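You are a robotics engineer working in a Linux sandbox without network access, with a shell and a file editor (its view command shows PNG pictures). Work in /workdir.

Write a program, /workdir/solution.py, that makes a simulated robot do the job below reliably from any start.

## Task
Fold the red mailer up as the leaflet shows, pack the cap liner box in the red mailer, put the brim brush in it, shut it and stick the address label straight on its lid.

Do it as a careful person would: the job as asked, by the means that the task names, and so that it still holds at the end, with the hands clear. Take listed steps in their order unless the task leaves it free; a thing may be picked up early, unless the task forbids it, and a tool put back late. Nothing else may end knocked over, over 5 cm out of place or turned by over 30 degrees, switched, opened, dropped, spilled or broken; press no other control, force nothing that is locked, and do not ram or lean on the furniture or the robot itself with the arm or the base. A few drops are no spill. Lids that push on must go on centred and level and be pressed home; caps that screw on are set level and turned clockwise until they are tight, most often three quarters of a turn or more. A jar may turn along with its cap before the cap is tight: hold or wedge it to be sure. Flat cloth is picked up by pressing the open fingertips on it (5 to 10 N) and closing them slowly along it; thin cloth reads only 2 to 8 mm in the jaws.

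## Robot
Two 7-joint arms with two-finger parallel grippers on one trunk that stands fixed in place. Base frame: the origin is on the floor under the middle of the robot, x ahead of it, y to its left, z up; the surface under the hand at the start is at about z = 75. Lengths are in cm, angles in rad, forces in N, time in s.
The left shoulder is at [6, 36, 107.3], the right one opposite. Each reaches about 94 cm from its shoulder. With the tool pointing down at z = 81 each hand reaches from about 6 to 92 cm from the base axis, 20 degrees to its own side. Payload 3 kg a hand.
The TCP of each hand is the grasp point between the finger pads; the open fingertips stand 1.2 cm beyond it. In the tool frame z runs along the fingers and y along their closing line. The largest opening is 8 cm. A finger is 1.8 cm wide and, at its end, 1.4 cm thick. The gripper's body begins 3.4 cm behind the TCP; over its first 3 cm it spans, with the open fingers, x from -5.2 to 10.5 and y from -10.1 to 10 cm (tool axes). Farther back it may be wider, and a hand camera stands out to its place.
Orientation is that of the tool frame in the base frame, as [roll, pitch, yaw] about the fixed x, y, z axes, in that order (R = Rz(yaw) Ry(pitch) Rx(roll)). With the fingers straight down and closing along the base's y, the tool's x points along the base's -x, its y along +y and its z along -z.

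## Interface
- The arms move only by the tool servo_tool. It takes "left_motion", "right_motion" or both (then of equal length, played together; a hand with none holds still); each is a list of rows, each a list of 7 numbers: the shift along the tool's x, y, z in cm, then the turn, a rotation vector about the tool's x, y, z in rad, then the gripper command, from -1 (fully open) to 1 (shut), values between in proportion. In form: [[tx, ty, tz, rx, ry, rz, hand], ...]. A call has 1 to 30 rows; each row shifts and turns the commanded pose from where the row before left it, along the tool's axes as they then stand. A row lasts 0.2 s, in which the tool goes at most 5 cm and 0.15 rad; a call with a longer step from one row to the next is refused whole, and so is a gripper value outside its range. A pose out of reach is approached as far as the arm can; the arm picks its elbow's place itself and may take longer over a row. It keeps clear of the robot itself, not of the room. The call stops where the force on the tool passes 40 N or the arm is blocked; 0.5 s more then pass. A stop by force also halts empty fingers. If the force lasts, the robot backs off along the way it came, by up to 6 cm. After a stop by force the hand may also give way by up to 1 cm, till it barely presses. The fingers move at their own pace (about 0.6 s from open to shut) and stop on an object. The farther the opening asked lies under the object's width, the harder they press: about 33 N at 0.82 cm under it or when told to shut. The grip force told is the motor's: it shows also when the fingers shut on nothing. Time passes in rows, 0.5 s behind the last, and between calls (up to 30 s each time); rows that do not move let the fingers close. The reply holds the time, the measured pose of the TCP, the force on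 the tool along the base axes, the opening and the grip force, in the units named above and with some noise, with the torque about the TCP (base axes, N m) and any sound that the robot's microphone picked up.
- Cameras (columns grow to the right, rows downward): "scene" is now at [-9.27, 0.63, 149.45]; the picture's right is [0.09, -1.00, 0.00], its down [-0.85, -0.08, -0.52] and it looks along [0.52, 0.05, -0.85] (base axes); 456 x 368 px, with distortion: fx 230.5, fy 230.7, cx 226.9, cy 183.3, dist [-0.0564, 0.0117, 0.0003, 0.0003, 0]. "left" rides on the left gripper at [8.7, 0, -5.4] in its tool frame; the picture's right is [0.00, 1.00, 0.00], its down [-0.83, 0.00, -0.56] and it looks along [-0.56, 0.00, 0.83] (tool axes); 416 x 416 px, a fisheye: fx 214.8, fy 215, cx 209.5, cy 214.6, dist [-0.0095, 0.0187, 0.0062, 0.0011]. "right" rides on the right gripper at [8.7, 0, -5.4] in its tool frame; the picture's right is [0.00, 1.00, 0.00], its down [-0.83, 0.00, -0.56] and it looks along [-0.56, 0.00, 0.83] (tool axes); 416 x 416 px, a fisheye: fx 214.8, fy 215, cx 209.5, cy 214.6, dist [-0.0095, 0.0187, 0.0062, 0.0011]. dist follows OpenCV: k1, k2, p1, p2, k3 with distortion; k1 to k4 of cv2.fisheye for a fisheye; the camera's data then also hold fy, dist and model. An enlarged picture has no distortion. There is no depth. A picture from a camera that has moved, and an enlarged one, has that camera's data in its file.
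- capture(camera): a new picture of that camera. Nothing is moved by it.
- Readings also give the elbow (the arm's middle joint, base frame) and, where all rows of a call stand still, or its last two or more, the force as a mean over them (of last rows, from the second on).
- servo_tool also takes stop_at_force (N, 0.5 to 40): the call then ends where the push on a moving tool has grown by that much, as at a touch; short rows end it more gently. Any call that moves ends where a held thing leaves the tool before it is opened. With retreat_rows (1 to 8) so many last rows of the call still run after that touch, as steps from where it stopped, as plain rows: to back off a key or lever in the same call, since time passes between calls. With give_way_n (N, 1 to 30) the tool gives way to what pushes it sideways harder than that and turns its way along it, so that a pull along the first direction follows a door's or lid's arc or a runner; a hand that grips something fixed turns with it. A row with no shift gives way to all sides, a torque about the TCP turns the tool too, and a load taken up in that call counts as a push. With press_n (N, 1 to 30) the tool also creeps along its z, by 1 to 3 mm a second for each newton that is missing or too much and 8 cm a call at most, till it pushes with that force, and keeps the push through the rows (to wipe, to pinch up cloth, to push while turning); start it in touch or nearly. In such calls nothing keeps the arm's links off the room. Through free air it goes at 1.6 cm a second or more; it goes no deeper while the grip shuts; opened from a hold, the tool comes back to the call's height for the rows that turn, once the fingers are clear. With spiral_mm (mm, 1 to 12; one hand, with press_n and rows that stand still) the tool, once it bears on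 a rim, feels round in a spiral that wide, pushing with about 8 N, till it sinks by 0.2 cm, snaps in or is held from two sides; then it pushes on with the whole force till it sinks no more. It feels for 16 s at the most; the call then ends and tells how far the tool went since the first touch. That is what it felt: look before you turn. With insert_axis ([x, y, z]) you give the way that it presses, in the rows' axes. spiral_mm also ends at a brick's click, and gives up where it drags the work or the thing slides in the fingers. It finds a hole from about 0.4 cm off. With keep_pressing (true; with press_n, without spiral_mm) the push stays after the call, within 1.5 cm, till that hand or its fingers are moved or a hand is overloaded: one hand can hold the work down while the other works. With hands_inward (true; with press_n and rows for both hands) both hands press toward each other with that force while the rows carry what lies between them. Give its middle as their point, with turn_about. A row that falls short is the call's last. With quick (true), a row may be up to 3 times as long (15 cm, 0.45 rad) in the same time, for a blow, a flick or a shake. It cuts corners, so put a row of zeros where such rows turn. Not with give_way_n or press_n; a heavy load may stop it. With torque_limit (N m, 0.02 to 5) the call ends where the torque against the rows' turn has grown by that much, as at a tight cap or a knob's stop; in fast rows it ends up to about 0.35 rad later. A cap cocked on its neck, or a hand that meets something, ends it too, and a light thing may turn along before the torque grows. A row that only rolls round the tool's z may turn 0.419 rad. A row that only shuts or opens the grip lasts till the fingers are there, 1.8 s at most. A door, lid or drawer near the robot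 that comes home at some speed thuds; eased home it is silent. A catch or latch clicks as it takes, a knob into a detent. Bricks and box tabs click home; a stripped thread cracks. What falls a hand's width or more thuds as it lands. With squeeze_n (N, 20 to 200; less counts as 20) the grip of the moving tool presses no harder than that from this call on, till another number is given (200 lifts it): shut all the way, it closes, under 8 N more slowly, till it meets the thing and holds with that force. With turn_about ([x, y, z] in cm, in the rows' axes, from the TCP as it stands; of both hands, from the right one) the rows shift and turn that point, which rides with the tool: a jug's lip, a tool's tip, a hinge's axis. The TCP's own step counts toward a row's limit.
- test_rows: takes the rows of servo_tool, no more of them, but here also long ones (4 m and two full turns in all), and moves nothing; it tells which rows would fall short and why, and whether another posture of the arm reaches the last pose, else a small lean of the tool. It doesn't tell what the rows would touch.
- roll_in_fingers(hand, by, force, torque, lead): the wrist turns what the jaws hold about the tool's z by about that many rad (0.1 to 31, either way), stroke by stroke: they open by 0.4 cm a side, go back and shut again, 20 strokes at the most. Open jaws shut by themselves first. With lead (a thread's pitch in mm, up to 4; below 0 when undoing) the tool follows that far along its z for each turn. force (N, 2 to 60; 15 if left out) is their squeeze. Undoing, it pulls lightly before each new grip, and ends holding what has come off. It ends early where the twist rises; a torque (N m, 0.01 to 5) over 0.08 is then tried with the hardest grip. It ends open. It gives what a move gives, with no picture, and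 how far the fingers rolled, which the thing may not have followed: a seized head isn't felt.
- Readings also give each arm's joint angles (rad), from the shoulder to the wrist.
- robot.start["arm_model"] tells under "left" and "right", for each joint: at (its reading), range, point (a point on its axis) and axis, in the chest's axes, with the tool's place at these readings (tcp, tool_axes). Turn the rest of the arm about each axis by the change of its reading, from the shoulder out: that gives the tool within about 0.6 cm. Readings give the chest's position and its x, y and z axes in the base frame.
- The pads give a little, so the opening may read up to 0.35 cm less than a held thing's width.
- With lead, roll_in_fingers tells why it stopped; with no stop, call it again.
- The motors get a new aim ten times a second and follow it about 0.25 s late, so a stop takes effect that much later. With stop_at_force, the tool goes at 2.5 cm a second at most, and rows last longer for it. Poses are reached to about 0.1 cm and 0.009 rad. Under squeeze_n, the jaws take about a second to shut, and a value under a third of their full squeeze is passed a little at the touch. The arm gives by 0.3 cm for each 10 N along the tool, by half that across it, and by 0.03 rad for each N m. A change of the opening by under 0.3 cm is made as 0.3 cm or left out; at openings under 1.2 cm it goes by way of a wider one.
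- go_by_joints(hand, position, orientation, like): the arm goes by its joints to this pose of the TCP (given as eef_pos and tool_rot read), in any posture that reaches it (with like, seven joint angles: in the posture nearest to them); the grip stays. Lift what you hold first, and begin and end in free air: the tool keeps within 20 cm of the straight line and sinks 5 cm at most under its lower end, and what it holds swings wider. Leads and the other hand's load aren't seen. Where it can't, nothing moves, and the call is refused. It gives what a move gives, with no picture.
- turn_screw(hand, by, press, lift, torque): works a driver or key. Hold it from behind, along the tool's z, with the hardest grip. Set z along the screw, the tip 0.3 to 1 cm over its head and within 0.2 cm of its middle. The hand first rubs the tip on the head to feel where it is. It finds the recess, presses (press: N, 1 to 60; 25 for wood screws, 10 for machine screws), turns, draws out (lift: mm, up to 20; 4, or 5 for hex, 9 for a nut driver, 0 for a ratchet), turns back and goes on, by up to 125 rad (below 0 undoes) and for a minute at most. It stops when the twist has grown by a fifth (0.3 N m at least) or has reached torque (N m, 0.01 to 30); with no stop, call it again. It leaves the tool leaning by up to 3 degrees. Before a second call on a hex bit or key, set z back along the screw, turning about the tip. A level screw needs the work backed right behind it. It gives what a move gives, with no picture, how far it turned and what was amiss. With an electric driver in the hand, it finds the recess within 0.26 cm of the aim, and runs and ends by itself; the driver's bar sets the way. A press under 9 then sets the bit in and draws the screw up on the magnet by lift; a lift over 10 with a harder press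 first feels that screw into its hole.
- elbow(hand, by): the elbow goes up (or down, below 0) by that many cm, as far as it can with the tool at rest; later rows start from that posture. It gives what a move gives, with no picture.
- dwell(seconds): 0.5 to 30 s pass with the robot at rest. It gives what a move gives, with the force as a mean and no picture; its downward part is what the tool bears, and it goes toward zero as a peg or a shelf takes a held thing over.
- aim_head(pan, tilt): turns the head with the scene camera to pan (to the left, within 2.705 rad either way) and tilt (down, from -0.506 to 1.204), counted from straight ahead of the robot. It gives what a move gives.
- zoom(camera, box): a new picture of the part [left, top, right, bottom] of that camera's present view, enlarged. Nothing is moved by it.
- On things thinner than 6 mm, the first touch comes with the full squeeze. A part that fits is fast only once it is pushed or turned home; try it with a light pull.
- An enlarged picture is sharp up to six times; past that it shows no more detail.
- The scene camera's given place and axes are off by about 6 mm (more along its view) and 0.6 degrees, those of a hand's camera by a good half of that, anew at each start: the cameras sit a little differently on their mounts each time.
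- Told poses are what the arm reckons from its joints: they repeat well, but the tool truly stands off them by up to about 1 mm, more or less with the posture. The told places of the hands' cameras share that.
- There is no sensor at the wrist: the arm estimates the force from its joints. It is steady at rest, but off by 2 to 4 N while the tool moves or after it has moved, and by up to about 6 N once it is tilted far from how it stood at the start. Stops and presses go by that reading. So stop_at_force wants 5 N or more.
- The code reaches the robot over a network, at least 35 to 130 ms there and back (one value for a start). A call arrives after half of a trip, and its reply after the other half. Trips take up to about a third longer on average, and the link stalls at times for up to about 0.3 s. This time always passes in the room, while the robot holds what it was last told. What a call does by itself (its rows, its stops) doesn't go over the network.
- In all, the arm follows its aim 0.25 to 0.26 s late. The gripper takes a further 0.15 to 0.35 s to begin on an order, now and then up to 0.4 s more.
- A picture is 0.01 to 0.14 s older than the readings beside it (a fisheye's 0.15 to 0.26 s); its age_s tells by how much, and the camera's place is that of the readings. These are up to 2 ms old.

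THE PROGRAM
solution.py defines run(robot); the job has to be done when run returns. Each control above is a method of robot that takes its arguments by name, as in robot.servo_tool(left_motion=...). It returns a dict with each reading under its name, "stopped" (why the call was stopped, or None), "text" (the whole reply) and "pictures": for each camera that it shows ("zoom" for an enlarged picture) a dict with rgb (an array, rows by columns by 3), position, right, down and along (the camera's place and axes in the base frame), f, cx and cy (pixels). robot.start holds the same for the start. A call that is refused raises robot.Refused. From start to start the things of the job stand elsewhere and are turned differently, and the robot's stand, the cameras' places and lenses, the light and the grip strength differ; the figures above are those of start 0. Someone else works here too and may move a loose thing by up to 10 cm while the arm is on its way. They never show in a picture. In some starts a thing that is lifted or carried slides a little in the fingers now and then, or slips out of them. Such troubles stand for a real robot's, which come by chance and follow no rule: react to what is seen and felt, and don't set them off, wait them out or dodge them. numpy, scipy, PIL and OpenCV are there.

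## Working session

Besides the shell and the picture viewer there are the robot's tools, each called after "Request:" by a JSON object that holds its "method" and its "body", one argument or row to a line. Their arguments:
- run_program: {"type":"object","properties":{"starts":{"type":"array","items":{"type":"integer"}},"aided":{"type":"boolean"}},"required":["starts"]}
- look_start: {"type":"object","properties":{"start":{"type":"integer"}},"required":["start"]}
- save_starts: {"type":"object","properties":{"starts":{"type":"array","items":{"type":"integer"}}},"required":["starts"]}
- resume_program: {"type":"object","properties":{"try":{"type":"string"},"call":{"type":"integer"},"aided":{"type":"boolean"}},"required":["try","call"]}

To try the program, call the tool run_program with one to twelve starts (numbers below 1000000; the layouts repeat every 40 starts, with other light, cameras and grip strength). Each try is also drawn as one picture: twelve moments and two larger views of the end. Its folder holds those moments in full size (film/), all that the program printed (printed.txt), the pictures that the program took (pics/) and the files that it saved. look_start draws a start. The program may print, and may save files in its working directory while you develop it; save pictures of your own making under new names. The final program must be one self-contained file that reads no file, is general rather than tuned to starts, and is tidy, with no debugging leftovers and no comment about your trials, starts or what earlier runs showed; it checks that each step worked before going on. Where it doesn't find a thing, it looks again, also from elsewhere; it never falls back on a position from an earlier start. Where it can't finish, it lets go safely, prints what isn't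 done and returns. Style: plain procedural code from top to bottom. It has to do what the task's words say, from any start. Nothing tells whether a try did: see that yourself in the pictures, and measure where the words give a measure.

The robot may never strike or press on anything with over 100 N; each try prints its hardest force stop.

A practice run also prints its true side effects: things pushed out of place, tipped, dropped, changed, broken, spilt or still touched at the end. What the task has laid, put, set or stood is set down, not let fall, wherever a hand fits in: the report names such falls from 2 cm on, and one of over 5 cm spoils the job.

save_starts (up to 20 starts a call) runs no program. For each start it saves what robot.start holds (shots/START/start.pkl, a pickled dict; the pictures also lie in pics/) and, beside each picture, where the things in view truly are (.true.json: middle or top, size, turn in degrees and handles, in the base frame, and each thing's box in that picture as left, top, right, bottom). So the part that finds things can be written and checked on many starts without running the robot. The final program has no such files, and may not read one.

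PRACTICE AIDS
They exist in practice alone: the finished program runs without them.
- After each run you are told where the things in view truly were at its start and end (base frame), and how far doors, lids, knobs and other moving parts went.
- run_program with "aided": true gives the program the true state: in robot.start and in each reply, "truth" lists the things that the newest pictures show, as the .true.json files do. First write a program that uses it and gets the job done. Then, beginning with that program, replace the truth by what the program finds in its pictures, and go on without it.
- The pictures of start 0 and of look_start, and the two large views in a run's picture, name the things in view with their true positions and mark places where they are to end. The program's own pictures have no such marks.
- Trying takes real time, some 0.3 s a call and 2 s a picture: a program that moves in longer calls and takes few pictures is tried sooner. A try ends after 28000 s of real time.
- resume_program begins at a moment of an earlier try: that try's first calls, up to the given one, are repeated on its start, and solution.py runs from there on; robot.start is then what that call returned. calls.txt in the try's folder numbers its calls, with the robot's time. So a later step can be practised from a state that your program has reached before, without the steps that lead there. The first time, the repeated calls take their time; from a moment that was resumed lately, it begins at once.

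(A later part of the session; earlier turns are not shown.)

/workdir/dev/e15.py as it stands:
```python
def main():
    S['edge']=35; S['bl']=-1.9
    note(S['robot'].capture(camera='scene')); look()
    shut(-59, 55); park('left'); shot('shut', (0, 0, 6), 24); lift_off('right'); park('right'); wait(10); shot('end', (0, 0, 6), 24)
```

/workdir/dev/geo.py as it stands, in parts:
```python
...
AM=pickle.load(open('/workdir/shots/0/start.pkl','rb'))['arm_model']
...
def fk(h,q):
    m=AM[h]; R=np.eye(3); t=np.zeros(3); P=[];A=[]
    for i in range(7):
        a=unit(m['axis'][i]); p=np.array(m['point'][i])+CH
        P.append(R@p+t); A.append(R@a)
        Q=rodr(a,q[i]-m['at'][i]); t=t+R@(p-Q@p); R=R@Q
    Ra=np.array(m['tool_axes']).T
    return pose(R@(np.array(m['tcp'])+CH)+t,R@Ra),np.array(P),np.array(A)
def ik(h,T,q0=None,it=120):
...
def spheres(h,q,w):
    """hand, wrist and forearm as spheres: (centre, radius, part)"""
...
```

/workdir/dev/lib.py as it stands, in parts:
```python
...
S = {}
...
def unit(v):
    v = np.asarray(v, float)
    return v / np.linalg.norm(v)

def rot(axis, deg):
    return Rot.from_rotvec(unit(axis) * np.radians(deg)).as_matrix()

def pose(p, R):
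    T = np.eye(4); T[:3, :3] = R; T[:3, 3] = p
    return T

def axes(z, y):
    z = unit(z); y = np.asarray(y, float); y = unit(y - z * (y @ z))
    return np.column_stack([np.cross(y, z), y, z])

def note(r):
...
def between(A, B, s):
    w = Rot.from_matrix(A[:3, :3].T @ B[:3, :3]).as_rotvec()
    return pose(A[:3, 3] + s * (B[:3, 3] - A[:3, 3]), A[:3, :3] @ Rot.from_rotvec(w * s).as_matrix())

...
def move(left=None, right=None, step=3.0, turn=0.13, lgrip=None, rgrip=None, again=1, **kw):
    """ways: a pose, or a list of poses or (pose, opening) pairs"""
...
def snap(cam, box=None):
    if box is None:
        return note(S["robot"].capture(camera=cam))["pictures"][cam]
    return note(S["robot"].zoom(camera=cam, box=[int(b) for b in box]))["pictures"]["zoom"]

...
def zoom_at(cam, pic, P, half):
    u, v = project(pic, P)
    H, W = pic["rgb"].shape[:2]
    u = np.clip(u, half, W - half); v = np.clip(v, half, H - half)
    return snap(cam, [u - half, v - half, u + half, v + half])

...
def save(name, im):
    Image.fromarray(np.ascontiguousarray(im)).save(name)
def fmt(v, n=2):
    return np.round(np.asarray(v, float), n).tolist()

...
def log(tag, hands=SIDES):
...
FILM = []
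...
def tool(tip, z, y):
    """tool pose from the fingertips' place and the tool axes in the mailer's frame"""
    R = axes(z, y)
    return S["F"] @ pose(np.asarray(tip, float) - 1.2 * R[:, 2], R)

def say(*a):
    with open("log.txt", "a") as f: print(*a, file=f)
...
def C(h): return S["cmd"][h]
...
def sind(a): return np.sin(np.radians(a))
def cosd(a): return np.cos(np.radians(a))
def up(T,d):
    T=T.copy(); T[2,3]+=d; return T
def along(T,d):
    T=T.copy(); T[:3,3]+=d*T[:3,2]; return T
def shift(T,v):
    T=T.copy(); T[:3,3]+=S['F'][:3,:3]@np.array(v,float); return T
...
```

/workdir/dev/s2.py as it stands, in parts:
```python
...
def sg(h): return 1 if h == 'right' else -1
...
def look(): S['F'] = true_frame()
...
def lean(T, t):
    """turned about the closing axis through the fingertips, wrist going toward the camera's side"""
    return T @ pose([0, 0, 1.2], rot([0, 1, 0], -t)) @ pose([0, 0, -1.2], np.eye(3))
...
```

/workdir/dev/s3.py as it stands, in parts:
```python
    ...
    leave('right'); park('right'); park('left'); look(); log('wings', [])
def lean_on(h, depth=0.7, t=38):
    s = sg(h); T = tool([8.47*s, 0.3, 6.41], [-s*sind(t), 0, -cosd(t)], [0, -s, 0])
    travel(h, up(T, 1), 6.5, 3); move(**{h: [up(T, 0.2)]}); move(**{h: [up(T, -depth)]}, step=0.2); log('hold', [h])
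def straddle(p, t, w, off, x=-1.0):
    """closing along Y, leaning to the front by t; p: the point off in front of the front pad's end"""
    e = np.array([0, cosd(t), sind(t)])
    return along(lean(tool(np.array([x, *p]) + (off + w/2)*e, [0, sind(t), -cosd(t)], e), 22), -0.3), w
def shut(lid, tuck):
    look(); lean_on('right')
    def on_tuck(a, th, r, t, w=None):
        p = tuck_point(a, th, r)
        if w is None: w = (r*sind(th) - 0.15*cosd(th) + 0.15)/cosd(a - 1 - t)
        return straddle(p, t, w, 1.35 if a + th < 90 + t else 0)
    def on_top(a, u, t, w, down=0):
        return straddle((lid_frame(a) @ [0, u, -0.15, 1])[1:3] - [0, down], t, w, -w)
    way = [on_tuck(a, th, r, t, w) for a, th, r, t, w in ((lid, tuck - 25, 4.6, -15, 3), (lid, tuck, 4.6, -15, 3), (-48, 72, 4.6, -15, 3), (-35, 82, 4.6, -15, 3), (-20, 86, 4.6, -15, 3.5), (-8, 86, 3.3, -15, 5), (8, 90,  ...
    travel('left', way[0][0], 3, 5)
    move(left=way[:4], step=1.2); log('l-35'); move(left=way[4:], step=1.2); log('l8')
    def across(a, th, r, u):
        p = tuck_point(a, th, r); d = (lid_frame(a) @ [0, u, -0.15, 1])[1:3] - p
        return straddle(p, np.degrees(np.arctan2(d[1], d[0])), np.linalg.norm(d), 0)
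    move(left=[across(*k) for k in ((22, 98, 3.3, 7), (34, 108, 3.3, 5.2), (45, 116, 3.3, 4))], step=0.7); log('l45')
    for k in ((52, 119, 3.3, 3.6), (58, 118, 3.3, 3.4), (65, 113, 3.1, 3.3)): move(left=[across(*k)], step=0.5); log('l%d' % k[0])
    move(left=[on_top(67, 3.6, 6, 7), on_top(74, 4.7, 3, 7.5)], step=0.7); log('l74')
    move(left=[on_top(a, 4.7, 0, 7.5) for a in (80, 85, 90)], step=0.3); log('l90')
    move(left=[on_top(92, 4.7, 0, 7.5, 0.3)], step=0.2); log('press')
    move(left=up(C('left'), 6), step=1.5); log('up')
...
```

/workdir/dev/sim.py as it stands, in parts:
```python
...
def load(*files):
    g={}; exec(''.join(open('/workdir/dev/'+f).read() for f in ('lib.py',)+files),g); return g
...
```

```bash
cd /workdir; ./lq
```

```text
/workdir/runs/067_start3
  drift right [0.09, -0.01, 0.58] 0.002 f10 t=422.9
[hold] t=422.9 R tip[8.48, 0.39, 6.3] f[0.6, -2.7, 10.1] w6.52 @[50.7, 26.5, 75.1] -90.0 t0 F=90 B=90 lid=-59 tuck=55 Rw=91
[l-35] t=429.5 L tip[-1.25, 10.13, 16.72] f[1.2, 1.4, -0.3] w2.96 R tip[8.46, 0.4, 6.24] f[-1.5, -2.1, 9.3] w6.5 @[50.7, 26.5, 75.1] -90.0 t0 F=90 B=90 lid=-33 tuck=78 Lw=92 Rw=91
[l8] t=431.7 L tip[-1.19, 2.96, 15.07] f[0.9, 0.3, 3.0] w5.07 R tip[8.47, 0.4, 6.2] f[-1.1, -1.3, 9.7] w6.5 @[50.7, 26.5, 75.1] -90.0 t0 F=90 B=91 lid=10 tuck=85 Lw=92 Rw=91
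[l45] t=434.7 L tip[-1.27, -0.27, 10.05] f[-3.0, -3.3, 3.9] w5.28 R tip[8.47, 0.46, 6.14] f[-0.9, -1.5, 7.7] w6.5 @[51.1, 26.7, 75.2] -93.0 t0 F=90 B=89 lid=49 tuck=105 Lw=92 Rw=91
[l52] t=435.7 L tip[-1.24, -0.44, 9.3] f[-1.8, -2.7, 6.7] w5.3 R tip[8.47, 0.45, 6.14] f[-1.5, -1.2, 6.9] w6.51 @[51.2, 26.8, 75.2] -93.0 t0 F=90 B=89 lid=56 tuck=107 Lw=92 Rw=91
[l58] t=436.7 L tip[-1.25, -0.62, 8.88] f[-0.5, -2.6, 12.3] w5.72 R tip[8.47, 0.45, 6.16] f[-0.8, -1.2, 8.1] w6.5 @[51.3, 26.8, 75.1] -93.0 t0 F=90 B=89 lid=58 tuck=103 Lw=92 Rw=91
[l65] t=438.5 L tip[-1.28, -0.84, 8.23] f[-1.0, -1.6, 8.6] w5.15 R tip[8.44, 0.45, 6.17] f[-0.3, -1.9, 7.6] w6.49 @[51.1, 26.8, 75.2] -93.0 t0 F=90 B=91 lid=63 tuck=116 Lw=92 Rw=91
[l74] t=440.6 L tip[-1.28, -3.24, 7.98] f[0.0, 2.9, 2.8] w7.56 R tip[8.48, 0.34, 6.02] f[-0.9, -0.5, 6.1] w6.51 @[49.9, 27.0, 75.1] -86.0 t0 F=89 lid=65 tuck=106 Lw=92 Rw=91
[l90] t=442.2 L tip[-1.25, -3.51, 6.93] f[0.2, 0.9, 4.7] w7.51 R tip[8.48, 0.34, 6.02] f[-0.8, -0.5, 6.3] w6.5 @[49.9, 27.0, 75.1] -86.0 t0 F=89 lid=86 tuck=94 Lw=92 Rw=91
[press] t=443.4 L tip[-1.25, -3.51, 6.56] f[0.4, 0.1, 7.5] w7.49 R tip[8.48, 0.33, 6.02] f[-1.0, -0.3, 6.0] w6.5 @[49.9, 27.0, 75.1] -86.0 t0 F=89 lid=92 tuck=88 Lw=92 Rw=91
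  drift left [-0.06, 0.14, 0.07] 0.005 f1 t=444.8
[up] t=444.8 L tip[-1.25, -3.51, 12.37] f[-0.3, -0.3, 0.7] w7.52 R tip[8.48, 0.34, 6.01] f[-0.8, -0.5, 5.8] w6.51 @[49.9, 27.0, 75.1] -86.0 t0 F=89 B=91 lid=92 tuck=88 Lw=92 Rw=91
   shot shut: @[49.9, 27.0, 75.1] -86.0 t0 F=89 B=91 lid=92 tuck=88 Lw=92 Rw=91
  drift right [-0.07, 0.07, -0.6] 0.009 f3 t=448.6
   shot end: @[49.9, 27.0, 75.1] -86.0 t0 Lw=92 Rw=91
209 461.3 s zoom
08:51:16
```

```bash
cd /workdir/dev; cat > t2.py <<'E'
from geo import *
st=pickle.load(open('/workdir/shots/12/start.pkl','rb'))
print(AM['right']['range'])
for bx,by in ((46,6),(46,26),(50,26),(50,32),(57,8),(57,26),(57,32)):
  for t in (60,70,80):
    S['F']=pose([bx,by,75],rot([0,0,1],-90))
    q=np.array(st['right_joint angles']); 
    way=[tool([16,0,16],[0,0,-1],[-1,0,0]),tool([12,0,14],[0,0,-1],[0,1,0]),tool([8,0,7.3],[-sind(t),0,-cosd(t)],[0,1,0])]
    T0=fk('right',q)[0]; worst=0
    for T in way:
        for u in np.linspace(0,1,12): q,e=ik('right',between(T0,T,u),q); worst=max(worst,e[0]+20*e[1])
        T0=T
    sp=spheres('right',q,7); print(bx,by,t,round(worst,1),round(e[0]+20*e[1],1),fmt(q,1),'cam',fmt((T@[9.4,0,-6.4,1])[:3],0),fmt(sp[-9,:3],0),fmt(sp[-7,:3],0), 'elbow',fmt(fk('right',q)[1][3],0))
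E
python3 t2.py
```

```text
[[-2.86234, 2.86234], [-1.72788, 1.72788], [-2.86234, 2.86234], [0.10472, 3.03687], [-2.86234, 2.86234], [-0.57596, 3.12414], [-3.64774, 2.07694]]
46 6 60 0.0 0.0 [0.8, 0.4, -0.4, 2.4, 1.9, 1.0, 0.4] cam [46.0, -4.0, 94.0] [42.0, -17.0, 100.0] [50.0, -15.0, 103.0] elbow [22.0, -23.0, 133.0]
46 6 70 0.0 0.0 [0.8, 0.5, -0.4, 2.4, 1.9, 1.3, 0.3] cam [46.0, -6.0, 94.0] [43.0, -20.0, 98.0] [51.0, -19.0, 100.0] elbow [24.0, -23.0, 132.0]
46 6 80 0.0 0.0 [0.7, 0.6, -0.3, 2.4, 2.0, 1.5, 0.3] cam [46.0, -8.0, 93.0] [44.0, -22.0, 94.0] [52.0, -22.0, 97.0] elbow [26.0, -23.0, 130.0]
46 26 60 0.0 0.0 [1.4, 0.7, -0.6, 2.0, 2.2, 1.0, 0.7] cam [46.0, 16.0, 94.0] [40.0, 2.0, 99.0] [47.0, 5.0, 104.0] elbow [15.0, -11.0, 126.0]
46 26 70 0.0 0.0 [1.3, 0.8, -0.6, 2.0, 2.3, 1.2, 0.6] cam [46.0, 14.0, 94.0] [41.0, -0.0, 97.0] [48.0, 2.0, 101.0] elbow [17.0, -11.0, 125.0]
46 26 80 0.0 0.0 [1.3, 0.8, -0.5, 2.0, 2.4, 1.4, 0.5] cam [46.0, 12.0, 93.0] [42.0, -2.0, 94.0] [49.0, -1.0, 98.0] elbow [18.0, -11.0, 124.0]
50 26 60 0.0 0.0 [1.1, 0.7, -0.3, 1.9, 2.0, 0.9, 0.7] cam [50.0, 16.0, 94.0] [44.0, 2.0, 99.0] [51.0, 5.0, 104.0] elbow [21.0, -14.0, 126.0]
50 26 70 0.0 0.0 [1.0, 0.7, -0.3, 1.9, 2.2, 1.0, 0.6] cam [50.0, 14.0, 94.0] [45.0, -0.0, 97.0] [53.0, 2.0, 101.0] elbow [23.0, -14.0, 125.0]
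50 26 80 0.0 0.0 [0.9, 0.8, -0.3, 1.9, 2.2, 1.2, 0.5] cam [50.0, 12.0, 93.0] [46.0, -2.0, 94.0] [54.0, -1.0, 98.0] elbow [24.0, -15.0, 124.0]
50 32 60 0.0 0.0 [1.5, 1.0, -0.8, 1.7, 2.2, 1.0, 1.0] cam [50.0, 22.0, 94.0] [43.0, 8.0, 98.0] [48.0, 11.0, 104.0] elbow [14.0, -7.0, 120.0]
50 32 70 0.0 0.0 [1.4, 1.0, -0.7, 1.8, 2.4, 1.2, 0.8] cam [50.0, 20.0, 94.0] [44.0, 5.0, 95.0] [50.0, 8.0, 102.0] elbow [16.0, -8.0, 120.0]
50 32 80 0.0 0.0 [1.3, 1.0, -0.6, 1.8, 2.5, 1.3, 0.7] cam [50.0, 18.0, 93.0] [44.0, 4.0, 93.0] [51.0, 5.0, 98.0] elbow [18.0, -8.0, 119.0]
57 8 60 0.0 0.0 [0.3, 0.6, 0.1, 2.0, 1.6, 0.8, 0.6] cam [57.0, -2.0, 94.0] [52.0, -15.0, 100.0] [60.0, -13.0, 104.0] elbow [29.0, -28.0, 129.0]
57 8 70 0.0 0.0 [0.2, 0.7, 0.2, 2.0, 1.7, 1.0, 0.5] cam [57.0, -4.0, 94.0] [53.0, -18.0, 97.0] [61.0, -16.0, 101.0] elbow [31.0, -29.0, 128.0]
57 8 80 0.0 0.0 [0.2, 0.7, 0.2, 2.0, 1.7, 1.2, 0.4] cam [57.0, -6.0, 93.0] [54.0, -20.0, 94.0] [62.0, -20.0, 98.0] elbow [32.0, -30.0, 126.0]
57 26 60 0.0 0.0 [0.7, 0.8, -0.0, 1.7, 1.8, 0.7, 0.8] cam [57.0, 16.0, 94.0] [51.0, 2.0, 99.0] [57.0, 5.0, 104.0] elbow [28.0, -17.0, 123.0]
57 26 70 0.0 0.0 [0.6, 0.8, 0.0, 1.7, 1.9, 0.9, 0.6] cam [57.0, 14.0, 94.0] [52.0, -0.0, 96.0] [59.0, 2.0, 101.0] elbow [29.0, -19.0, 123.0]
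57 26 80 0.0 0.0 [0.6, 0.9, 0.1, 1.7, 2.0, 1.1, 0.5] cam [57.0, 12.0, 93.0] [53.0, -2.0, 94.0] [61.0, -1.0, 98.0] elbow [31.0, -20.0, 121.0]
57 32 60 0.0 0.0 [1.2, 1.0, -0.6, 1.5, 2.0, 1.0, 1.0] cam [57.0, 22.0, 94.0] [50.0, 7.0, 97.0] [55.0, 11.0, 104.0] elbow [21.0, -9.0, 119.0]
57 32 70 0.0 0.0 [1.1, 1.0, -0.5, 1.5, 2.2, 1.1, 0.8] cam [57.0, 20.0, 94.0] [50.0, 5.0, 95.0] [57.0, 8.0, 102.0] elbow [23.0, -10.0, 118.0]
57 32 80 0.0 0.0 [1.1, 1.0, -0.5, 1.5, 2.3, 1.2, 0.7] cam [57.0, 18.0, 93.0] [51.0, 4.0, 93.0] [58.0, 5.0, 98.0] elbow [24.0, -11.0, 117.0]
```

```bash
cd /workdir/dev; python3 - <<'E'
s=open('s3.py').read()
a=s.index("def lean_on"); b=s.index("def straddle")
s=s[:a]+'''def lean_on(h, force=20, t=80):
    s = sg(h); T = tool([(8.0 - 0.88*cosd(t))*s, 0, 6.41 + 0.88*sind(t)], [-s*sind(t), 0, -cosd(t)], [0, s, 0])
    A = C(h); mid = tool([19*s, -5, 18], [0, 0, -1], [-s, 0, 0])
    move(**{h: [(up(A, max(0, 93 - A[2, 3])), 7), mid, shift(T, [5*s, 0, 6]), up(T, 1.5)]}, step=4.5, turn=0.148); log('over', [h])
    f0 = S['last'][h + '_wrist_force'][2]; d = 0.15
    for k in range(4):
        r = move(**{h: [up(T, -d)]}, step=0.3); log('hold', [h]); f = r[h + '_wrist_force'][2] - f0
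        if f > force - 3: break
        d += (force - f)/70
def lean_off(h):
    s = sg(h); A = C(h)
    move(**{h: [up(A, 0.5), up(A, 1.5), shift(A, [5*s, 0, 7]), tool([19*s, -5, 18], [0, 0, -1], [-s, 0, 0])]}, step=4, turn=0.148)
'''+s[b:]
s=s.replace("def straddle(p, t, w, off, x=-1.0)","def straddle(p, t, w, off, x=0.5)").replace("return along(lean(tool(np.array([x, *p]) + (off + w/2)*e, [0, sind(t), -cosd(t)], e), 22), -0.3), w","return tool(np.array([x, *p]) + (off + w/2)*e, [0, sind(t), -cosd(t)], e), w")
s=s.replace("(45, 116, 3.3, 4)","(45, 119, 3.3, 4.4)").replace("((52, 119, 3.3, 3.6), (58, 118, 3.3, 3.4), (65, 113, 3.1, 3.3))","((52, 122, 3.3, 4.0), (58, 120, 3.3, 3.8), (65, 113, 3.1, 3.8))").replace("on_top(67, 3.6, 6, 7)","on_top(67, 4, 8, 7)")
open('s3.py','w').write(s)
E
sed -i "s/lift_off('right'); park('right')/lean_off('right')/" e15.py; ./tq;  ./mk s2.py s3.py e15.py
```

```text
[over] R tip[7.85, 0.0, 8.78] f[-0.0, -0.0, -0.0] @[50.7, 26.4, 75.2] -90 t0 F=89 B=87 lid=-62 tuck=56 Lw=88 Rw=88
[hold] R tip[7.85, -0.0, 7.28] f[-0.2, -0.1, 7.2] @[50.7, 26.4, 75.2] -90 t0 F=89 B=87 lid=-62 tuck=56 Lw=88 Rw=88
      R+:Rt=3 R-:Rt=4
[hold] R tip[7.86, -0.0, 7.27] f[-0.5, -0.2, 15.8] @[50.7, 26.4, 75.2] -90 t0 F=89 B=87 lid=-62 tuck=56 Lw=88 Rw=88
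      R+:Rt=8 R-:Rt=8
[hold] R tip[7.86, -0.0, 7.27] f[-0.6, -0.1, 18.6] @[50.7, 26.4, 75.2] -90 t0 F=89 B=87 lid=-62 tuck=56 Lw=88 Rw=88
      R+:Rt=9 R-:Rt=10
[l-35] L tip[0.48, 10.15, 16.53] f[-1.1, 1.5, 1.8] w2.99 R tip[7.85, -0.02, 7.26] f[-1.0, -0.9, 18.5] @[50.7, 26.4, 75.2] -90 t0 F=89 B=91 lid=-36 tuck=78 Lw=88 Rw=88
       R+:Rt=10 R-:Rt=11
[l8] L tip[0.46, 2.98, 14.88] f[-1.7, 0.1, 4.6] w5.01 R tip[7.84, -0.01, 7.26] f[-1.2, -0.3, 18.6] @[50.7, 26.4, 75.2] -90 t0 F=89 B=91 lid=7 tuck=87 Lw=88 Rw=88
       R+:Rt=11 R-:Rt=11
[l45] L tip[0.51, -0.37, 9.93] f[0.5, -3.5, 6.5] w4.84 R tip[7.86, 0.03, 7.27] f[-0.7, 1.6, 18.6] @[50.7, 26.4, 75.2] -90 t0 F=89 B=87 lid=47 tuck=112 Lw=88 Rw=89
      L+:lid=7  R+:Rt=11 R-:Rt=12
[l52] L tip[0.54, -0.53, 9.14] f[1.5, -3.9, 7.2] w4.99 R tip[7.89, 0.04, 7.27] f[0.2, 1.1, 18.0] @[50.7, 26.3, 75.2] -90 t0 F=89 B=87 lid=54 tuck=115 Lw=88 Rw=89
      L+:lid=9   R+:Rt=11 R-:Rt=12
[l58] L tip[0.58, -0.77, 8.49] f[4.2, -4.5, 6.6] w5.25 R tip[7.94, 0.04, 7.27] f[2.3, 2.2, 18.6] @[50.7, 26.3, 75.2] -90 t0 F=89 B=87 lid=60 tuck=112 Lw=88 Rw=89
      L+:lid=9   R+:Rt=11 R-:Rt=12
[l65] L tip[0.59, -1.14, 7.89] f[4.7, -3.2, 6.8] w5.62 R tip[7.97, 0.05, 7.27] f[3.4, 2.6, 18.4] @[50.7, 26.3, 75.2] -90 t0 F=89 B=87 lid=66 tuck=105 Lw=88 Rw=88
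      L+:lid=10   R+:Rt=12 R-:Rt=12
[l74] L tip[0.53, -3.13, 7.7] f[1.5, 2.5, 4.4] w7.54 R tip[7.95, -0.01, 7.26] f[2.2, -0.5, 18.2] @[50.6, 26.3, 75.2] -90 t0 F=87 B=91 lid=69 tuck=103 Lw=88 Rw=88
      L+:lid=8  R+:Rt=11 R-:Rt=11
[l90] L tip[0.54, -3.44, 6.58] f[1.6, -0.0, 3.2] w7.5 R tip[7.94, -0.01, 7.27] f[1.8, -0.3, 18.4] @[50.6, 26.3, 75.2] -90 t0 F=87 B=91 lid=87 tuck=92 Lw=88 Rw=88
      L+:lid=6 R+:Rt=10 R-:Rt=10
[press] L tip[0.55, -3.44, 6.24] f[2.5, -0.3, 7.3] w7.5 R tip[7.93, 0.0, 7.27] f[1.7, 0.1, 18.5] @[50.6, 26.3, 75.2] -90 t0 F=87 B=91 lid=91 tuck=89 Lw=88 Rw=88
      L+:lid=12 R+:Rt=10 R-:Rt=11
[up] L tip[0.5, -3.45, 12.02] f[-0.0, 0.0, 0.0] w7.5 R tip[7.93, -0.0, 7.26] f[1.8, -0.1, 18.3] @[50.6, 26.3, 75.2] -90 t0 F=87 B=91 lid=83 tuck=95 Lw=88 Rw=88
      L+:lid=8 R+:Rt=9 R-:Rt=10
```

Request:
{"method": "resume_program", "body": {
  "try": "064_start3",
  "call": 187,
  "aided": true
}}

```text
start 3: the program ran to its end; ended at 468 s after 22 calls; force stops 0; side effects: none; picture: runs/068_start3/film.png
truly, at the start (base frame, cm): red mailer middle [49.7, 20.3, 75.1], turned -111.0 degrees; cap liner box middle [52.3, -9.6, 76.6], turned -84.0 degrees; red mailer inside top [50.1, 20.2, 75.3], turned -111.0 degrees; brim brush middle [44.9, -10.5, 76.7], turned -84.0 degrees; address label middle [63.3, -8.4, 83.3], turned -84.0 degrees; red mailer left outer wall middle [53.9, 30.9, 75.1], turned to -0.0 degrees (shut 90.0, open 0.0); cap brush middle [65.9, -32.8, 76.6], turned -62.0 degrees; red mailer left wall top middle [55.2, 34.1, 75.1], turned to -0.0 degrees (shut 90.0, open 0.0); red mailer left back ear middle [60.7, 26.9, 75.1], turned to 0.0 degrees (shut 90.0, open 0.0); red mailer left front ear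 middle [46.2, 32.6, 75.1], turned to -0.0 degrees (shut 90.0, open 0.0); red mailer left inner wall middle [56.4, 37.1, 75.1], turned to -0.0 degrees (shut 90.0, open 0.0); red mailer back wall middle [57.2, 17.4, 75.1], turned to -0.0 degrees (shut 90.0, open 0.0); label feeder middle [67.3, -8.0, 79.5], turned -84.0 degrees; red mailer front wall middle [42.4, 23.2, 75.1], turned to 0.0 degrees (shut 90.0, open 0.0); red mailer left lid wing middle [67.8, 23.3, 75.1], turned to 0.0 degrees (shut 90.0, open 0.0); parcel board middle [57.8, -9.0, 75.4], turned -84.0 degrees
truly, at the end (base frame, cm): red mailer middle [50.7, 26.5, 75.2], turned -90.0 degrees; cap liner box middle [51.2, 25.8, 76.2], turned -92.0 degrees; red mailer inside top [51.1, 26.5, 75.3], turned -90.0 degrees; brim brush middle [51.1, 26.3, 77.9], turned -90.0 degrees; address label middle [63.3, -6.9, 83.3], turned -91.0 degrees; red mailer right wall top middle [50.7, 18.5, 81.2], turned to 94.9 degrees (shut 90.0, open 0.0); red mailer right front ear middle [47.9, 18.5, 78.1], turned to 89.4 degrees (shut 90.0, open 0.0); red mailer right outer wall middle [50.7, 18.1, 78.2], turned to 89.6 degrees (shut 90.0, open 0.0); red mailer right lid wing middle [50.9, 19.3, 78.9], turned to 91.0 degrees (shut 90.0, open 0.0); red mailer right inner wall middle [50.7, 18.9, 78.2], turned to 84.4 degrees (shut 90.0, open 0.0); red mailer left wall top middle [50.7, 34.5, 81.3], turned to 84.0 degrees (shut 90.0, open 0.0); red mailer left outer wall middle [50.8, 34.8, 78.2], turned to 89.6 degrees (shut 90.0, open 0.0); red mailer left lid wing middle [50.9, 33.6, 78.9], turned to 91.6 degrees (shut 90.0, open 0.0); red mailer left inner wall middle [50.7, 34.1, 78.4], turned to 95.3 degrees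 (shut 90.0, open 0.0); red mailer lid middle [50.8, 26.5, 81.1], turned to 91.4 degrees (shut 90.0, open 0.0); red mailer tuck flap middle [46.1, 26.5, 78.2], turned to 88.2 degrees (shut 90.0, open 0.0)
truly, parts that move: red mailer left outer wall turns from 90 (shut) to 0 (open) degrees: -0 at the start, -0 to 89.6 on the way, 89.6 at the end; red mailer left wall top turns from 90 (shut) to 0 (open) degrees: -0 at the start, -0 to 84 on the way, 84 at the end; red mailer left back ear turns from 90 (shut) to 0 (open) degrees: 0 at the start, 0 to 89.4 on the way, 89.4 at the end; red mailer left front ear turns from 90 (shut) to 0 (open) degrees: -0 at the start, -0 to 89.4 on the way, 89.4 at the end; red mailer left inner wall turns from 90 (shut) to 0 (open) degrees: -0 at the start, -0 to 95.3 on the way, 95.3 at the end; red mailer back wall turns from 90 (shut) to 0 (open) degrees: -0 at the start, -0 to 91.3 on the way, 90.5 at the end; red mailer front wall turns from 90 (shut) to 0 (open) degrees: 0 at the start, 0 to 89.5 on the way, 89.4 at the end; red mailer left lid wing turns from 90 (shut) to 0 (open) degrees: 0 at the start, 0 to 91.6 on the way, 91.6 at the end
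```

```bash
cd /workdir; ./lq
```

```text
/workdir/runs/068_start3
[over] t=424.4 R tip[7.86, 0.07, 8.79] f[-3.1, -2.2, -0.9] w7.0 @[50.7, 26.5, 75.1] -90.0 t0 F=90 B=90 lid=-59 tuck=55 Lw=92 Rw=91
[hold] t=426.2 R tip[7.81, 0.06, 7.3] f[-3.1, -2.1, 2.4] w7.0 @[50.7, 26.5, 75.1] -90.0 t0 F=90 B=90 lid=-59 tuck=55 Rw=91
  drift right [0.12, 0.05, 0.4] 0.004 f8 t=427.0
[hold] t=427.0 R tip[7.8, 0.12, 7.3] f[-1.6, -2.7, 7.0] w7.0 @[50.7, 26.5, 75.1] -90.0 t0 F=90 B=90 lid=-59 tuck=55 Rw=91
[hold] t=428.0 R tip[7.74, 0.07, 7.2] f[-2.8, -1.8, 17.2] w6.98 @[50.7, 26.5, 75.1] -90.0 t0 F=90 B=90 lid=-59 tuck=55 Rw=91
[l-35] t=434.3 L tip[0.41, 10.1, 16.57] f[1.1, 1.6, 0.6] w2.96 R tip[7.75, 0.05, 7.19] f[-2.6, -1.5, 17.6] w6.95 @[50.7, 26.5, 75.1] -90.0 t0 F=90 B=90 lid=-34 tuck=76 Lw=92 Rw=91
[l8] t=436.5 L tip[0.43, 2.86, 14.85] f[-0.2, 0.0, 2.0] w5.07 R tip[7.74, 0.05, 7.19] f[-2.8, -1.3, 17.2] w6.95 @[50.7, 26.5, 75.1] -90.0 t0 F=90 B=91 lid=9 tuck=84 Lw=92 Rw=91
[l45] t=439.5 L tip[0.42, -0.49, 9.88] f[1.3, -1.3, 3.2] w4.67 R tip[7.75, 0.05, 7.19] f[-3.0, -0.8, 17.2] w6.95 @[50.7, 26.5, 75.1] -90.0 t0 F=90 B=89 lid=47 tuck=116 Lw=92 Rw=91
[l52] t=441.1 L tip[0.42, -0.56, 9.05] f[2.2, -2.3, 1.6] w5.05 R tip[7.75, 0.05, 7.19] f[-3.1, -1.2, 17.3] w6.95 @[50.7, 26.5, 75.1] -90.0 t0 F=90 B=89 lid=54 tuck=119 Lw=92 Rw=91
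[l58] t=442.1 L tip[0.43, -0.85, 8.36] f[1.8, -2.0, 2.8] w5.05 R tip[7.75, 0.05, 7.19] f[-2.9, -1.4, 17.3] w6.95 @[50.7, 26.5, 75.1] -90.0 t0 F=90 B=89 lid=58 tuck=118 Lw=92 Rw=91
[l65] t=443.6 L tip[0.4, -1.24, 7.81] f[1.5, -1.6, 2.6] w5.6 R tip[7.75, 0.05, 7.19] f[-2.6, -1.1, 17.1] w6.95 @[50.7, 26.5, 75.1] -90.0 t0 F=90 B=90 lid=62 tuck=111 Lw=92 Rw=91
[l74] t=445.0 L tip[0.4, -3.2, 7.68] f[1.3, 3.0, 2.6] w7.32 R tip[7.74, 0.04, 7.19] f[-2.5, -1.2, 17.5] w6.95 @[50.7, 26.5, 75.1] -90.0 t0 F=89 B=91 lid=70 tuck=104 Lw=92 Rw=91
  drift left [-0.11, 0.05, 0.18] 0.004 f2 t=446.6
[l90] t=446.6 L tip[0.45, -3.55, 6.66] f[1.2, 0.3, 1.8] w7.61 R tip[7.75, 0.04, 7.19] f[-2.9, -1.6, 17.0] w6.95 @[50.7, 26.5, 75.1] -90.0 t0 F=89 B=91 lid=86 tuck=94 Lw=92 Rw=91
[press] t=448.0 L tip[0.42, -3.45, 6.19] f[0.7, -5.2, 8.8] w7.49 R tip[7.75, 0.04, 7.19] f[-3.0, -0.9, 16.7] w6.95 @[50.7, 26.5, 75.1] -90.0 t0 F=89 B=90 lid=92 tuck=88 Lw=92 Rw=91
[up] t=449.7 L tip[0.5, -3.47, 11.97] f[1.9, 1.9, -0.7] w7.62 R tip[7.75, 0.04, 7.19] f[-2.2, -2.5, 18.1] w6.95 @[50.7, 26.5, 75.1] -90.0 t0 F=89 B=90 lid=92 tuck=88 Lw=92 Rw=91
   shot shut: @[50.7, 26.5, 75.1] -90.0 t0 F=89 B=90 lid=91 tuck=88 Lw=92 Rw=91
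  drift right [0.02, 0.06, -0.3] 0.011 f2 t=457.4
   shot end: @[50.7, 26.5, 75.2] -90.0 t0 lid=91 Lw=92 Rw=91
209 468.0 s zoom
08:54:12
```

View /workdir/runs/068_start3/film.png

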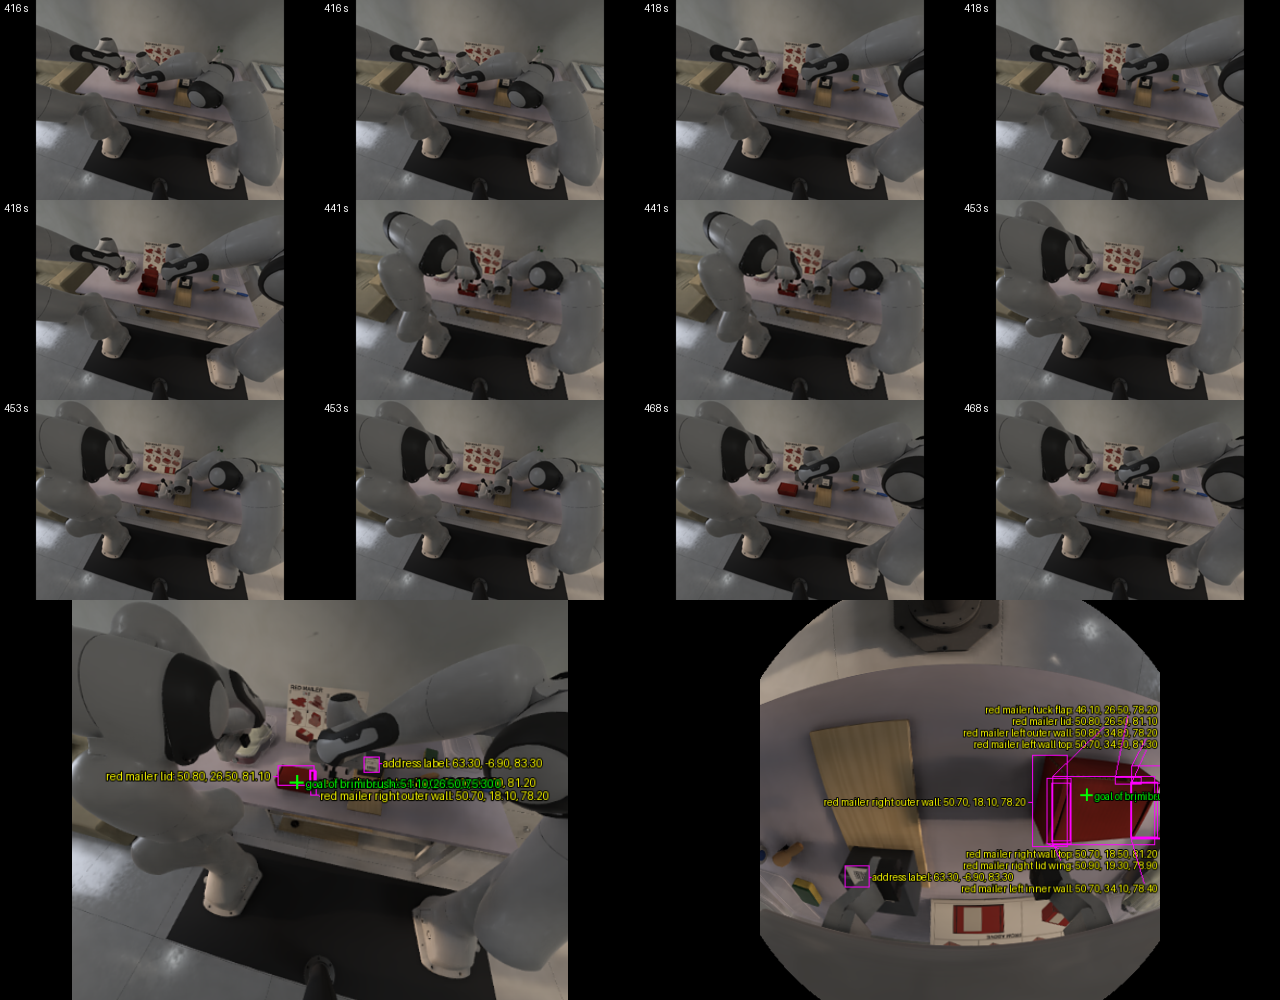

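```bash
cd /workdir; cat dev/e13.py; python3 - <<'E'
import json,glob
for n in (3,12):
    for f in glob.glob(f'/workdir/shots/{n}/pics/*scene*.true.json'):
        for t in json.load(open(f))['things']:
            if 'label' in t['name'] or 'board' in t['name'] or 'inside' in t['name']: print(t)
E
ls runs | tail -15
```

```text
def cam_pose(eye, at, upv=(0, 0, 1)):
    al = unit(np.array(at, float) - eye); r = unit(np.cross(al, upv)); d = np.cross(al, r)
    Rc = np.array([[0, 1, 0], [-0.83, 0, -0.56], [-0.56, 0, 0.83]]).T; Rc = Rc/np.linalg.norm(Rc, axis=0)
    R = np.column_stack([r, d, al]) @ Rc.T
    return pose(np.array(eye, float) - R @ [8.7, 0, -5.4], R)
def main():
    look(); move(right=[(C('right'), 4)]); move(right=up(C('right'), 20))
    ims = []
    for eye, at, u in (((55, -12, 106), (58, -7, 78), (0, -1, 0)), ((61, -28, 94), (61, -7, 79), (0, 0, -1)), ((40, -7, 95), (60, -7, 79), (0, 0, -1))):
        T = cam_pose(np.array(eye, float), at, u); say(fmt(T[:3, 3]), fmt(T[:3, 2]))
        try: jump('right', T)
        except Exception as e: say('refused', e); continue
        p = snap('right'); ims.append(cv2.resize(zoom_at('right', p, at, 90)['rgb'], (600, 600)))
    save('shots.jpg', np.clip(np.hstack(ims)*1.5, 0, 255).astype(np.uint8))
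{'name': 'red mailer inside', 'top': [50.1, 20.2, 75.3], 'size': [12.2, 7.1], 'yaw': -111.0}
{'name': 'address label', 'centre': [63.3, -8.4, 83.3], 'size': [6.0, 8.5, 0.0], 'yaw': -84.0, 'tilt': 0, 'foot_top_z': [83.2, 83.4], 'box': [273, 145, 285, 158]}
{'name': 'label feeder', 'centre': [67.3, -8.0, 79.5], 'size': [12.0, 11.8, 7.5], 'yaw': -84.0, 'tilt': 0, 'foot_top_z': [75.8, 83.3], 'box': [264, 138, 291, 163]}
{'name': 'parcel board', 'centre': [57.8, -9.0, 75.4], 'size': [15.0, 33.0, 0.8], 'yaw': -84.0, 'tilt': 0, 'foot_top_z': [75.0, 75.8], 'box': [261, 147, 293, 199]}
{'name': 'red mailer inside', 'top': [54.9, 14.4, 75.3], 'size': [12.2, 7.1], 'yaw': -91.0}
{'name': 'address label', 'centre': [66.3, -17.4, 83.3], 'size': [6.0, 8.5, 0.0], 'yaw': -74.0, 'tilt': 0, 'foot_top_z': [83.2, 83.4], 'box': [232, 153, 251, 168]}
{'name': 'label feeder', 'centre': [70.2, -16.3, 79.5], 'size': [12.0, 11.8, 7.5], 'yaw': -74.0, 'tilt': 0, 'foot_top_z': [75.8, 83.3], 'box': [222, 145, 254, 176]}
{'name': 'parcel board', 'centre': [61.0, -18.8, 75.4], 'size': [15.0, 33.0, 0.8], 'yaw': -74.0, 'tilt': 0, 'foot_top_z': [75.0, 75.8], 'box': [218, 162, 277, 212]}
056_start7
057_start20
057_start3
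057_start7
058_start3
059_start3
060_start3
061_start3
062_start3
063_start3
064_start3
065_start3
066_start3
067_start3
068_start3
```

```bash
cd /workdir; for r in 059 060 061 062; do ls runs/${r}_start3/ | tr '\n' ' '; head -c 300 runs/${r}_start3/log.txt; echo; done
```

```text
calls.txt film film.png log.txt pics printed.txt shots.jpg solution.py [wall] t=307.4 R tip[8.03, -1.11, 3.28] f[0.1, -1.6, 4.5] w0.96 q[0.8, 0.8, 0.1, 1.6, -0.1, 0.7, 1.0] @[50.3, 26.3, 75.2] -90.0 t0 F=89 B=90 lid=1 RFe=89 RBe=89 Lt=84 Li=95 Ro=90 Rt=87 Ri=93
[tuck] t=312.3 L tip[-4.16, 4.87, 18.64] f[0.3, 0.4, 0.4] w0.29 q[-1.5, 0.7, 1.5, 2.4, -0.4, 0.7, -1.3] @[50.
calls.txt film film.png log.txt pics printed.txt shots.jpg solution.py [wall] t=307.2 R tip[8.03, -1.14, 3.27] f[-0.9, -1.1, 0.6] w0.95 q[0.8, 0.8, 0.1, 1.6, -0.1, 0.7, 1.0] @[50.3, 26.3, 75.2] -90.0 t0 F=89 B=90 lid=1 RFe=89 Lo=90 Lt=84 Li=95 Ro=90 Rt=87 Ri=93
[tuck] t=312.4 L tip[-4.18, 4.88, 18.63] f[0.1, 0.3, -0.6] w0.29 q[-1.5, 0.7, 1.5, 2.4, -0.4, 0.7, -1.3] @[50
calls.txt film film.png log.txt pics printed.txt shots.jpg solution.py [55.9, -6.24, 97.58] [0.1, -0.41, -0.91]
[61.0, -17.96, 91.98] [0.0, 0.35, -0.94]
[49.91, -7.0, 92.44] [0.3, 0.0, -0.95]

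calls.txt film film.png log.txt printed.txt solution.py   drift left [-0.1, -0.16, 0.1] 0.010 f1 t=351.0
[tuck] t=354.2 L tip[-3.12, 13.52, 13.85] f[0.6, 0.6, 0.7] w0.29 @[50.4, 26.2, 75.2] -90.0 t1 B=90 lid=-59 tuck=55 Lo=90 Lt=84 Li=95 Ro=90 Rt=86 Ri=93
  drift right [0.28, 0.1, 1.83] 0.082 f28 t=357.6
  stopped: stopped in row 3 (right hand): the forc
```

View /workdir/runs/061_start3/shots.jpg

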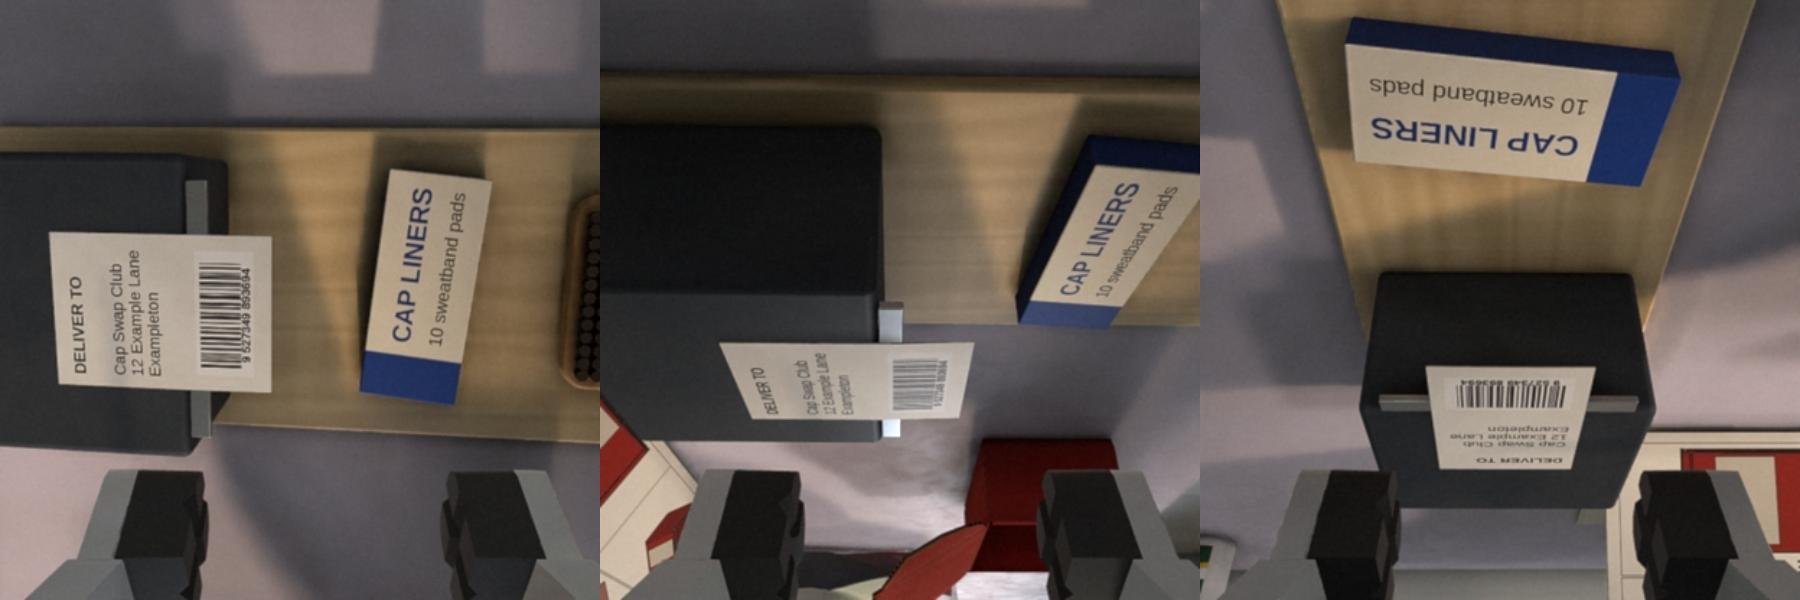

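```bash
cd /workdir/dev; cat > s4.py <<'E'
def cam_pose(eye, at, upv=(0, 0, 1)):
    al = unit(np.array(at, float) - eye); r = unit(np.cross(al, upv)); d = np.cross(al, r)
    Rc = np.array([[0, 1, 0], [-0.83, 0, -0.56], [-0.56, 0, 0.83]]).T; Rc = Rc/np.linalg.norm(Rc, axis=0)
    R = np.column_stack([r, d, al]) @ Rc.T
    return pose(np.array(eye, float) - R @ [8.7, 0, -5.4], R)
def peek(tag, P, cam='right', half=70):
    if cam + 'pic' not in S or True: pic = snap(cam)
    im = cv2.resize(np.ascontiguousarray(zoom_at(cam, pic, P, half)['rgb']), (456, 373))
    im = np.clip(im*(100/np.median(im)), 0, 255).astype(np.uint8); cv2.putText(im, tag, (4, 16), 0, 0.55, (255, 255, 0), 1, cv2.LINE_AA); FILM.append(im)
    n = min(4, len(FILM)); ims = FILM + [np.zeros_like(im)]*(-len(FILM) % n)
    save("shots.jpg", np.vstack([np.hstack(ims[i:i + n]) for i in range(0, len(ims), n)]))
    say('   peek', tag, {k: v for k, v in S['truth'].get('address label', {}).items() if k not in ('name', 'box')})
def nip(G, y, z, p):
    """fingertips at (0,y,z) of frame G, pointing along its y and down by p, camera to the right"""
    R = axes([0, cosd(p), -sind(p)], [0, -sind(p), -cosd(p)])
    return G @ pose(np.array([0, y, z]) - 1.2*R[:, 2], R)
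def ahead(T, d): return (T @ [0, 0, 1.2 + d, 1])[:3]
def take_label(p=32):
    t = S['truth']['address label']; G = pose(t['centre'], rot([0, 0, 1], t['yaw'])); S['G'] = G
    A = C('right')
    move(right=[(up(A, 100 - A[2, 3]), 3.5), nip(G, -9, 10, p), nip(G, -7, 0, p)], step=4, turn=0.148); log('before', ['right']); peek('before', G[:3, 3])
    move(right=[nip(G, -2.75, 0, p)], step=1); peek('in', G[:3, 3])
    move(right=[(C('right'), 0)]*4, squeeze_n=200); log('shut', ['right']); peek('shut', G[:3, 3])
    for y, z in ((-2.6, 1), (-2.3, 2.5), (-1.9, 4), (-1.9, 6), (-3, 10)):
        move(right=[nip(G, y, z, p)], step=0.5); log('lift', ['right']); peek(f'z{z}', ahead(C('right'), 3.5))
E
cat > e16.py <<'E'
def main():
    S['q']=1
    note(S['robot'].capture(camera='scene')); look(); take_label()
E
python3 - <<'E'
from geo import *
R=axes([0,cosd(30),-sind(30)],[0,-sind(30),-cosd(30)]); print(R[:,0])
E
./mk s2.py s3.py s4.py e16.py
```

```text
[1. 0. 0.]
```

Request:
{"method": "resume_program", "body": {
  "try": "068_start3",
  "call": 209,
  "aided": true
}}

```text
start 3: the program ran to its end; ended at 485 s after 25 calls; force stops 0; side effects: parcel label is still touched; picture: runs/069_start3/film.png
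truly, at the start (base frame, cm): red mailer middle [49.7, 20.3, 75.1], turned -111.0 degrees; cap liner box middle [52.3, -9.6, 76.6], turned -84.0 degrees; red mailer inside top [50.1, 20.2, 75.3], turned -111.0 degrees; brim brush middle [44.9, -10.5, 76.7], turned -84.0 degrees; address label middle [63.3, -8.4, 83.3], turned -84.0 degrees; red mailer left outer wall middle [53.9, 30.9, 75.1], turned to -0.0 degrees (shut 90.0, open 0.0); cap brush middle [65.9, -32.8, 76.6], turned -62.0 degrees; red mailer left wall top middle [55.2, 34.1, 75.1], turned to -0.0 degrees (shut 90.0, open 0.0); red mailer left back ear middle [60.7, 26.9, 75.1], turned to 0.0 degrees (shut 90.0, open 0.0); red mailer left front ear middle [46.2, 32.6, 75.1], turned to -0.0 degrees (shut 90.0, open 0.0); red mailer left inner wall middle [56.4, 37.1, 75.1], turned to -0.0 degrees (shut 90.0, open 0.0); red mailer back wall middle [57.2, 17.4, 75.1], turned to -0.0 degrees (shut 90.0, open 0.0); label feeder middle [67.3, -8.0, 79.5], turned -84.0 degrees; red mailer front wall middle [42.4, 23.2, 75.1], turned to 0.0 degrees (shut 90.0, open 0.0); red mailer left lid wing middle [67.8, 23.3, 75.1], turned to 0.0 degrees (shut 90.0, open 0.0); parcel board middle [57.8, -9.0, 75.4], turned -84.0 degrees
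truly, at the end (base frame, cm): red mailer middle [50.7, 26.5, 75.2], turned -90.0 degrees; cap liner box middle [51.2, 25.8, 76.2], turned -92.0 degrees; red mailer inside top [51.1, 26.5, 75.3], turned -90.0 degrees; brim brush middle [51.1, 26.3, 77.9], turned -90.0 degrees; address label middle [62.4, -7.0, 91.6], turned -91.0 degrees; label feeder middle [67.3, -7.0, 79.5], turned -91.0 degrees; parcel board middle [57.7, -6.8, 75.4], turned -91.0 degrees; red mailer left wall top middle [50.7, 34.5, 81.3], turned to 84.0 degrees (shut 90.0, open 0.0); red mailer left outer wall middle [50.8, 34.8, 78.2], turned to 89.6 degrees (shut 90.0, open 0.0); red mailer left lid wing middle [50.9, 33.6, 78.9], turned to 91.6 degrees (shut 90.0, open 0.0); red mailer lid middle [50.8, 26.5, 81.1], turned to 91.4 degrees (shut 90.0, open 0.0); red mailer tuck flap middle [46.1, 26.5, 78.2], turned to 88.2 degrees (shut 90.0, open 0.0); red mailer front wall middle [45.8, 26.5, 78.2], turned to 89.4 degrees (shut 90.0, open 0.0); red mailer back wall middle [55.6, 26.5, 78.2], turned to 90.5 degrees (shut 90.0, open 0.0); red mailer right wall top middle [50.7, 18.5, 81.2], turned to 94.9 degrees (shut 90.0, open 0.0); red mailer right outer wall middle [50.7, 18.1, 78.2], turned to 89.6 degrees (shut 90.0, open 0.0)
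truly, parts that move: red mailer left outer wall turns from 90 (shut) to 0 (open) degrees: -0 at the start, -0 to 89.6 on the way, 89.6 at the end; red mailer left wall top turns from 90 (shut) to 0 (open) degrees: -0 at the start, -0 to 84 on the way, 84 at the end; red mailer left back ear turns from 90 (shut) to 0 (open) degrees: 0 at the start, 0 to 89.4 on the way, 89.4 at the end; red mailer left front ear turns from 90 (shut) to 0 (open) degrees: -0 at the start, -0 to 89.4 on the way, 89.4 at the end; red mailer left inner wall turns from 90 (shut) to 0 (open) degrees: -0 at the start, -0 to 95.3 on the way, 95.3 at the end; red mailer back wall turns from 90 (shut) to 0 (open) degrees: -0 at the start, -0 to 91.3 on the way, 90.5 at the end; red mailer front wall turns from 90 (shut) to 0 (open) degrees: 0 at the start, 0 to 89.5 on the way, 89.4 at the end; red mailer left lid wing turns from 90 (shut) to 0 (open) degrees: 0 at the start, 0 to 91.6 on the way, 91.6 at the end
```

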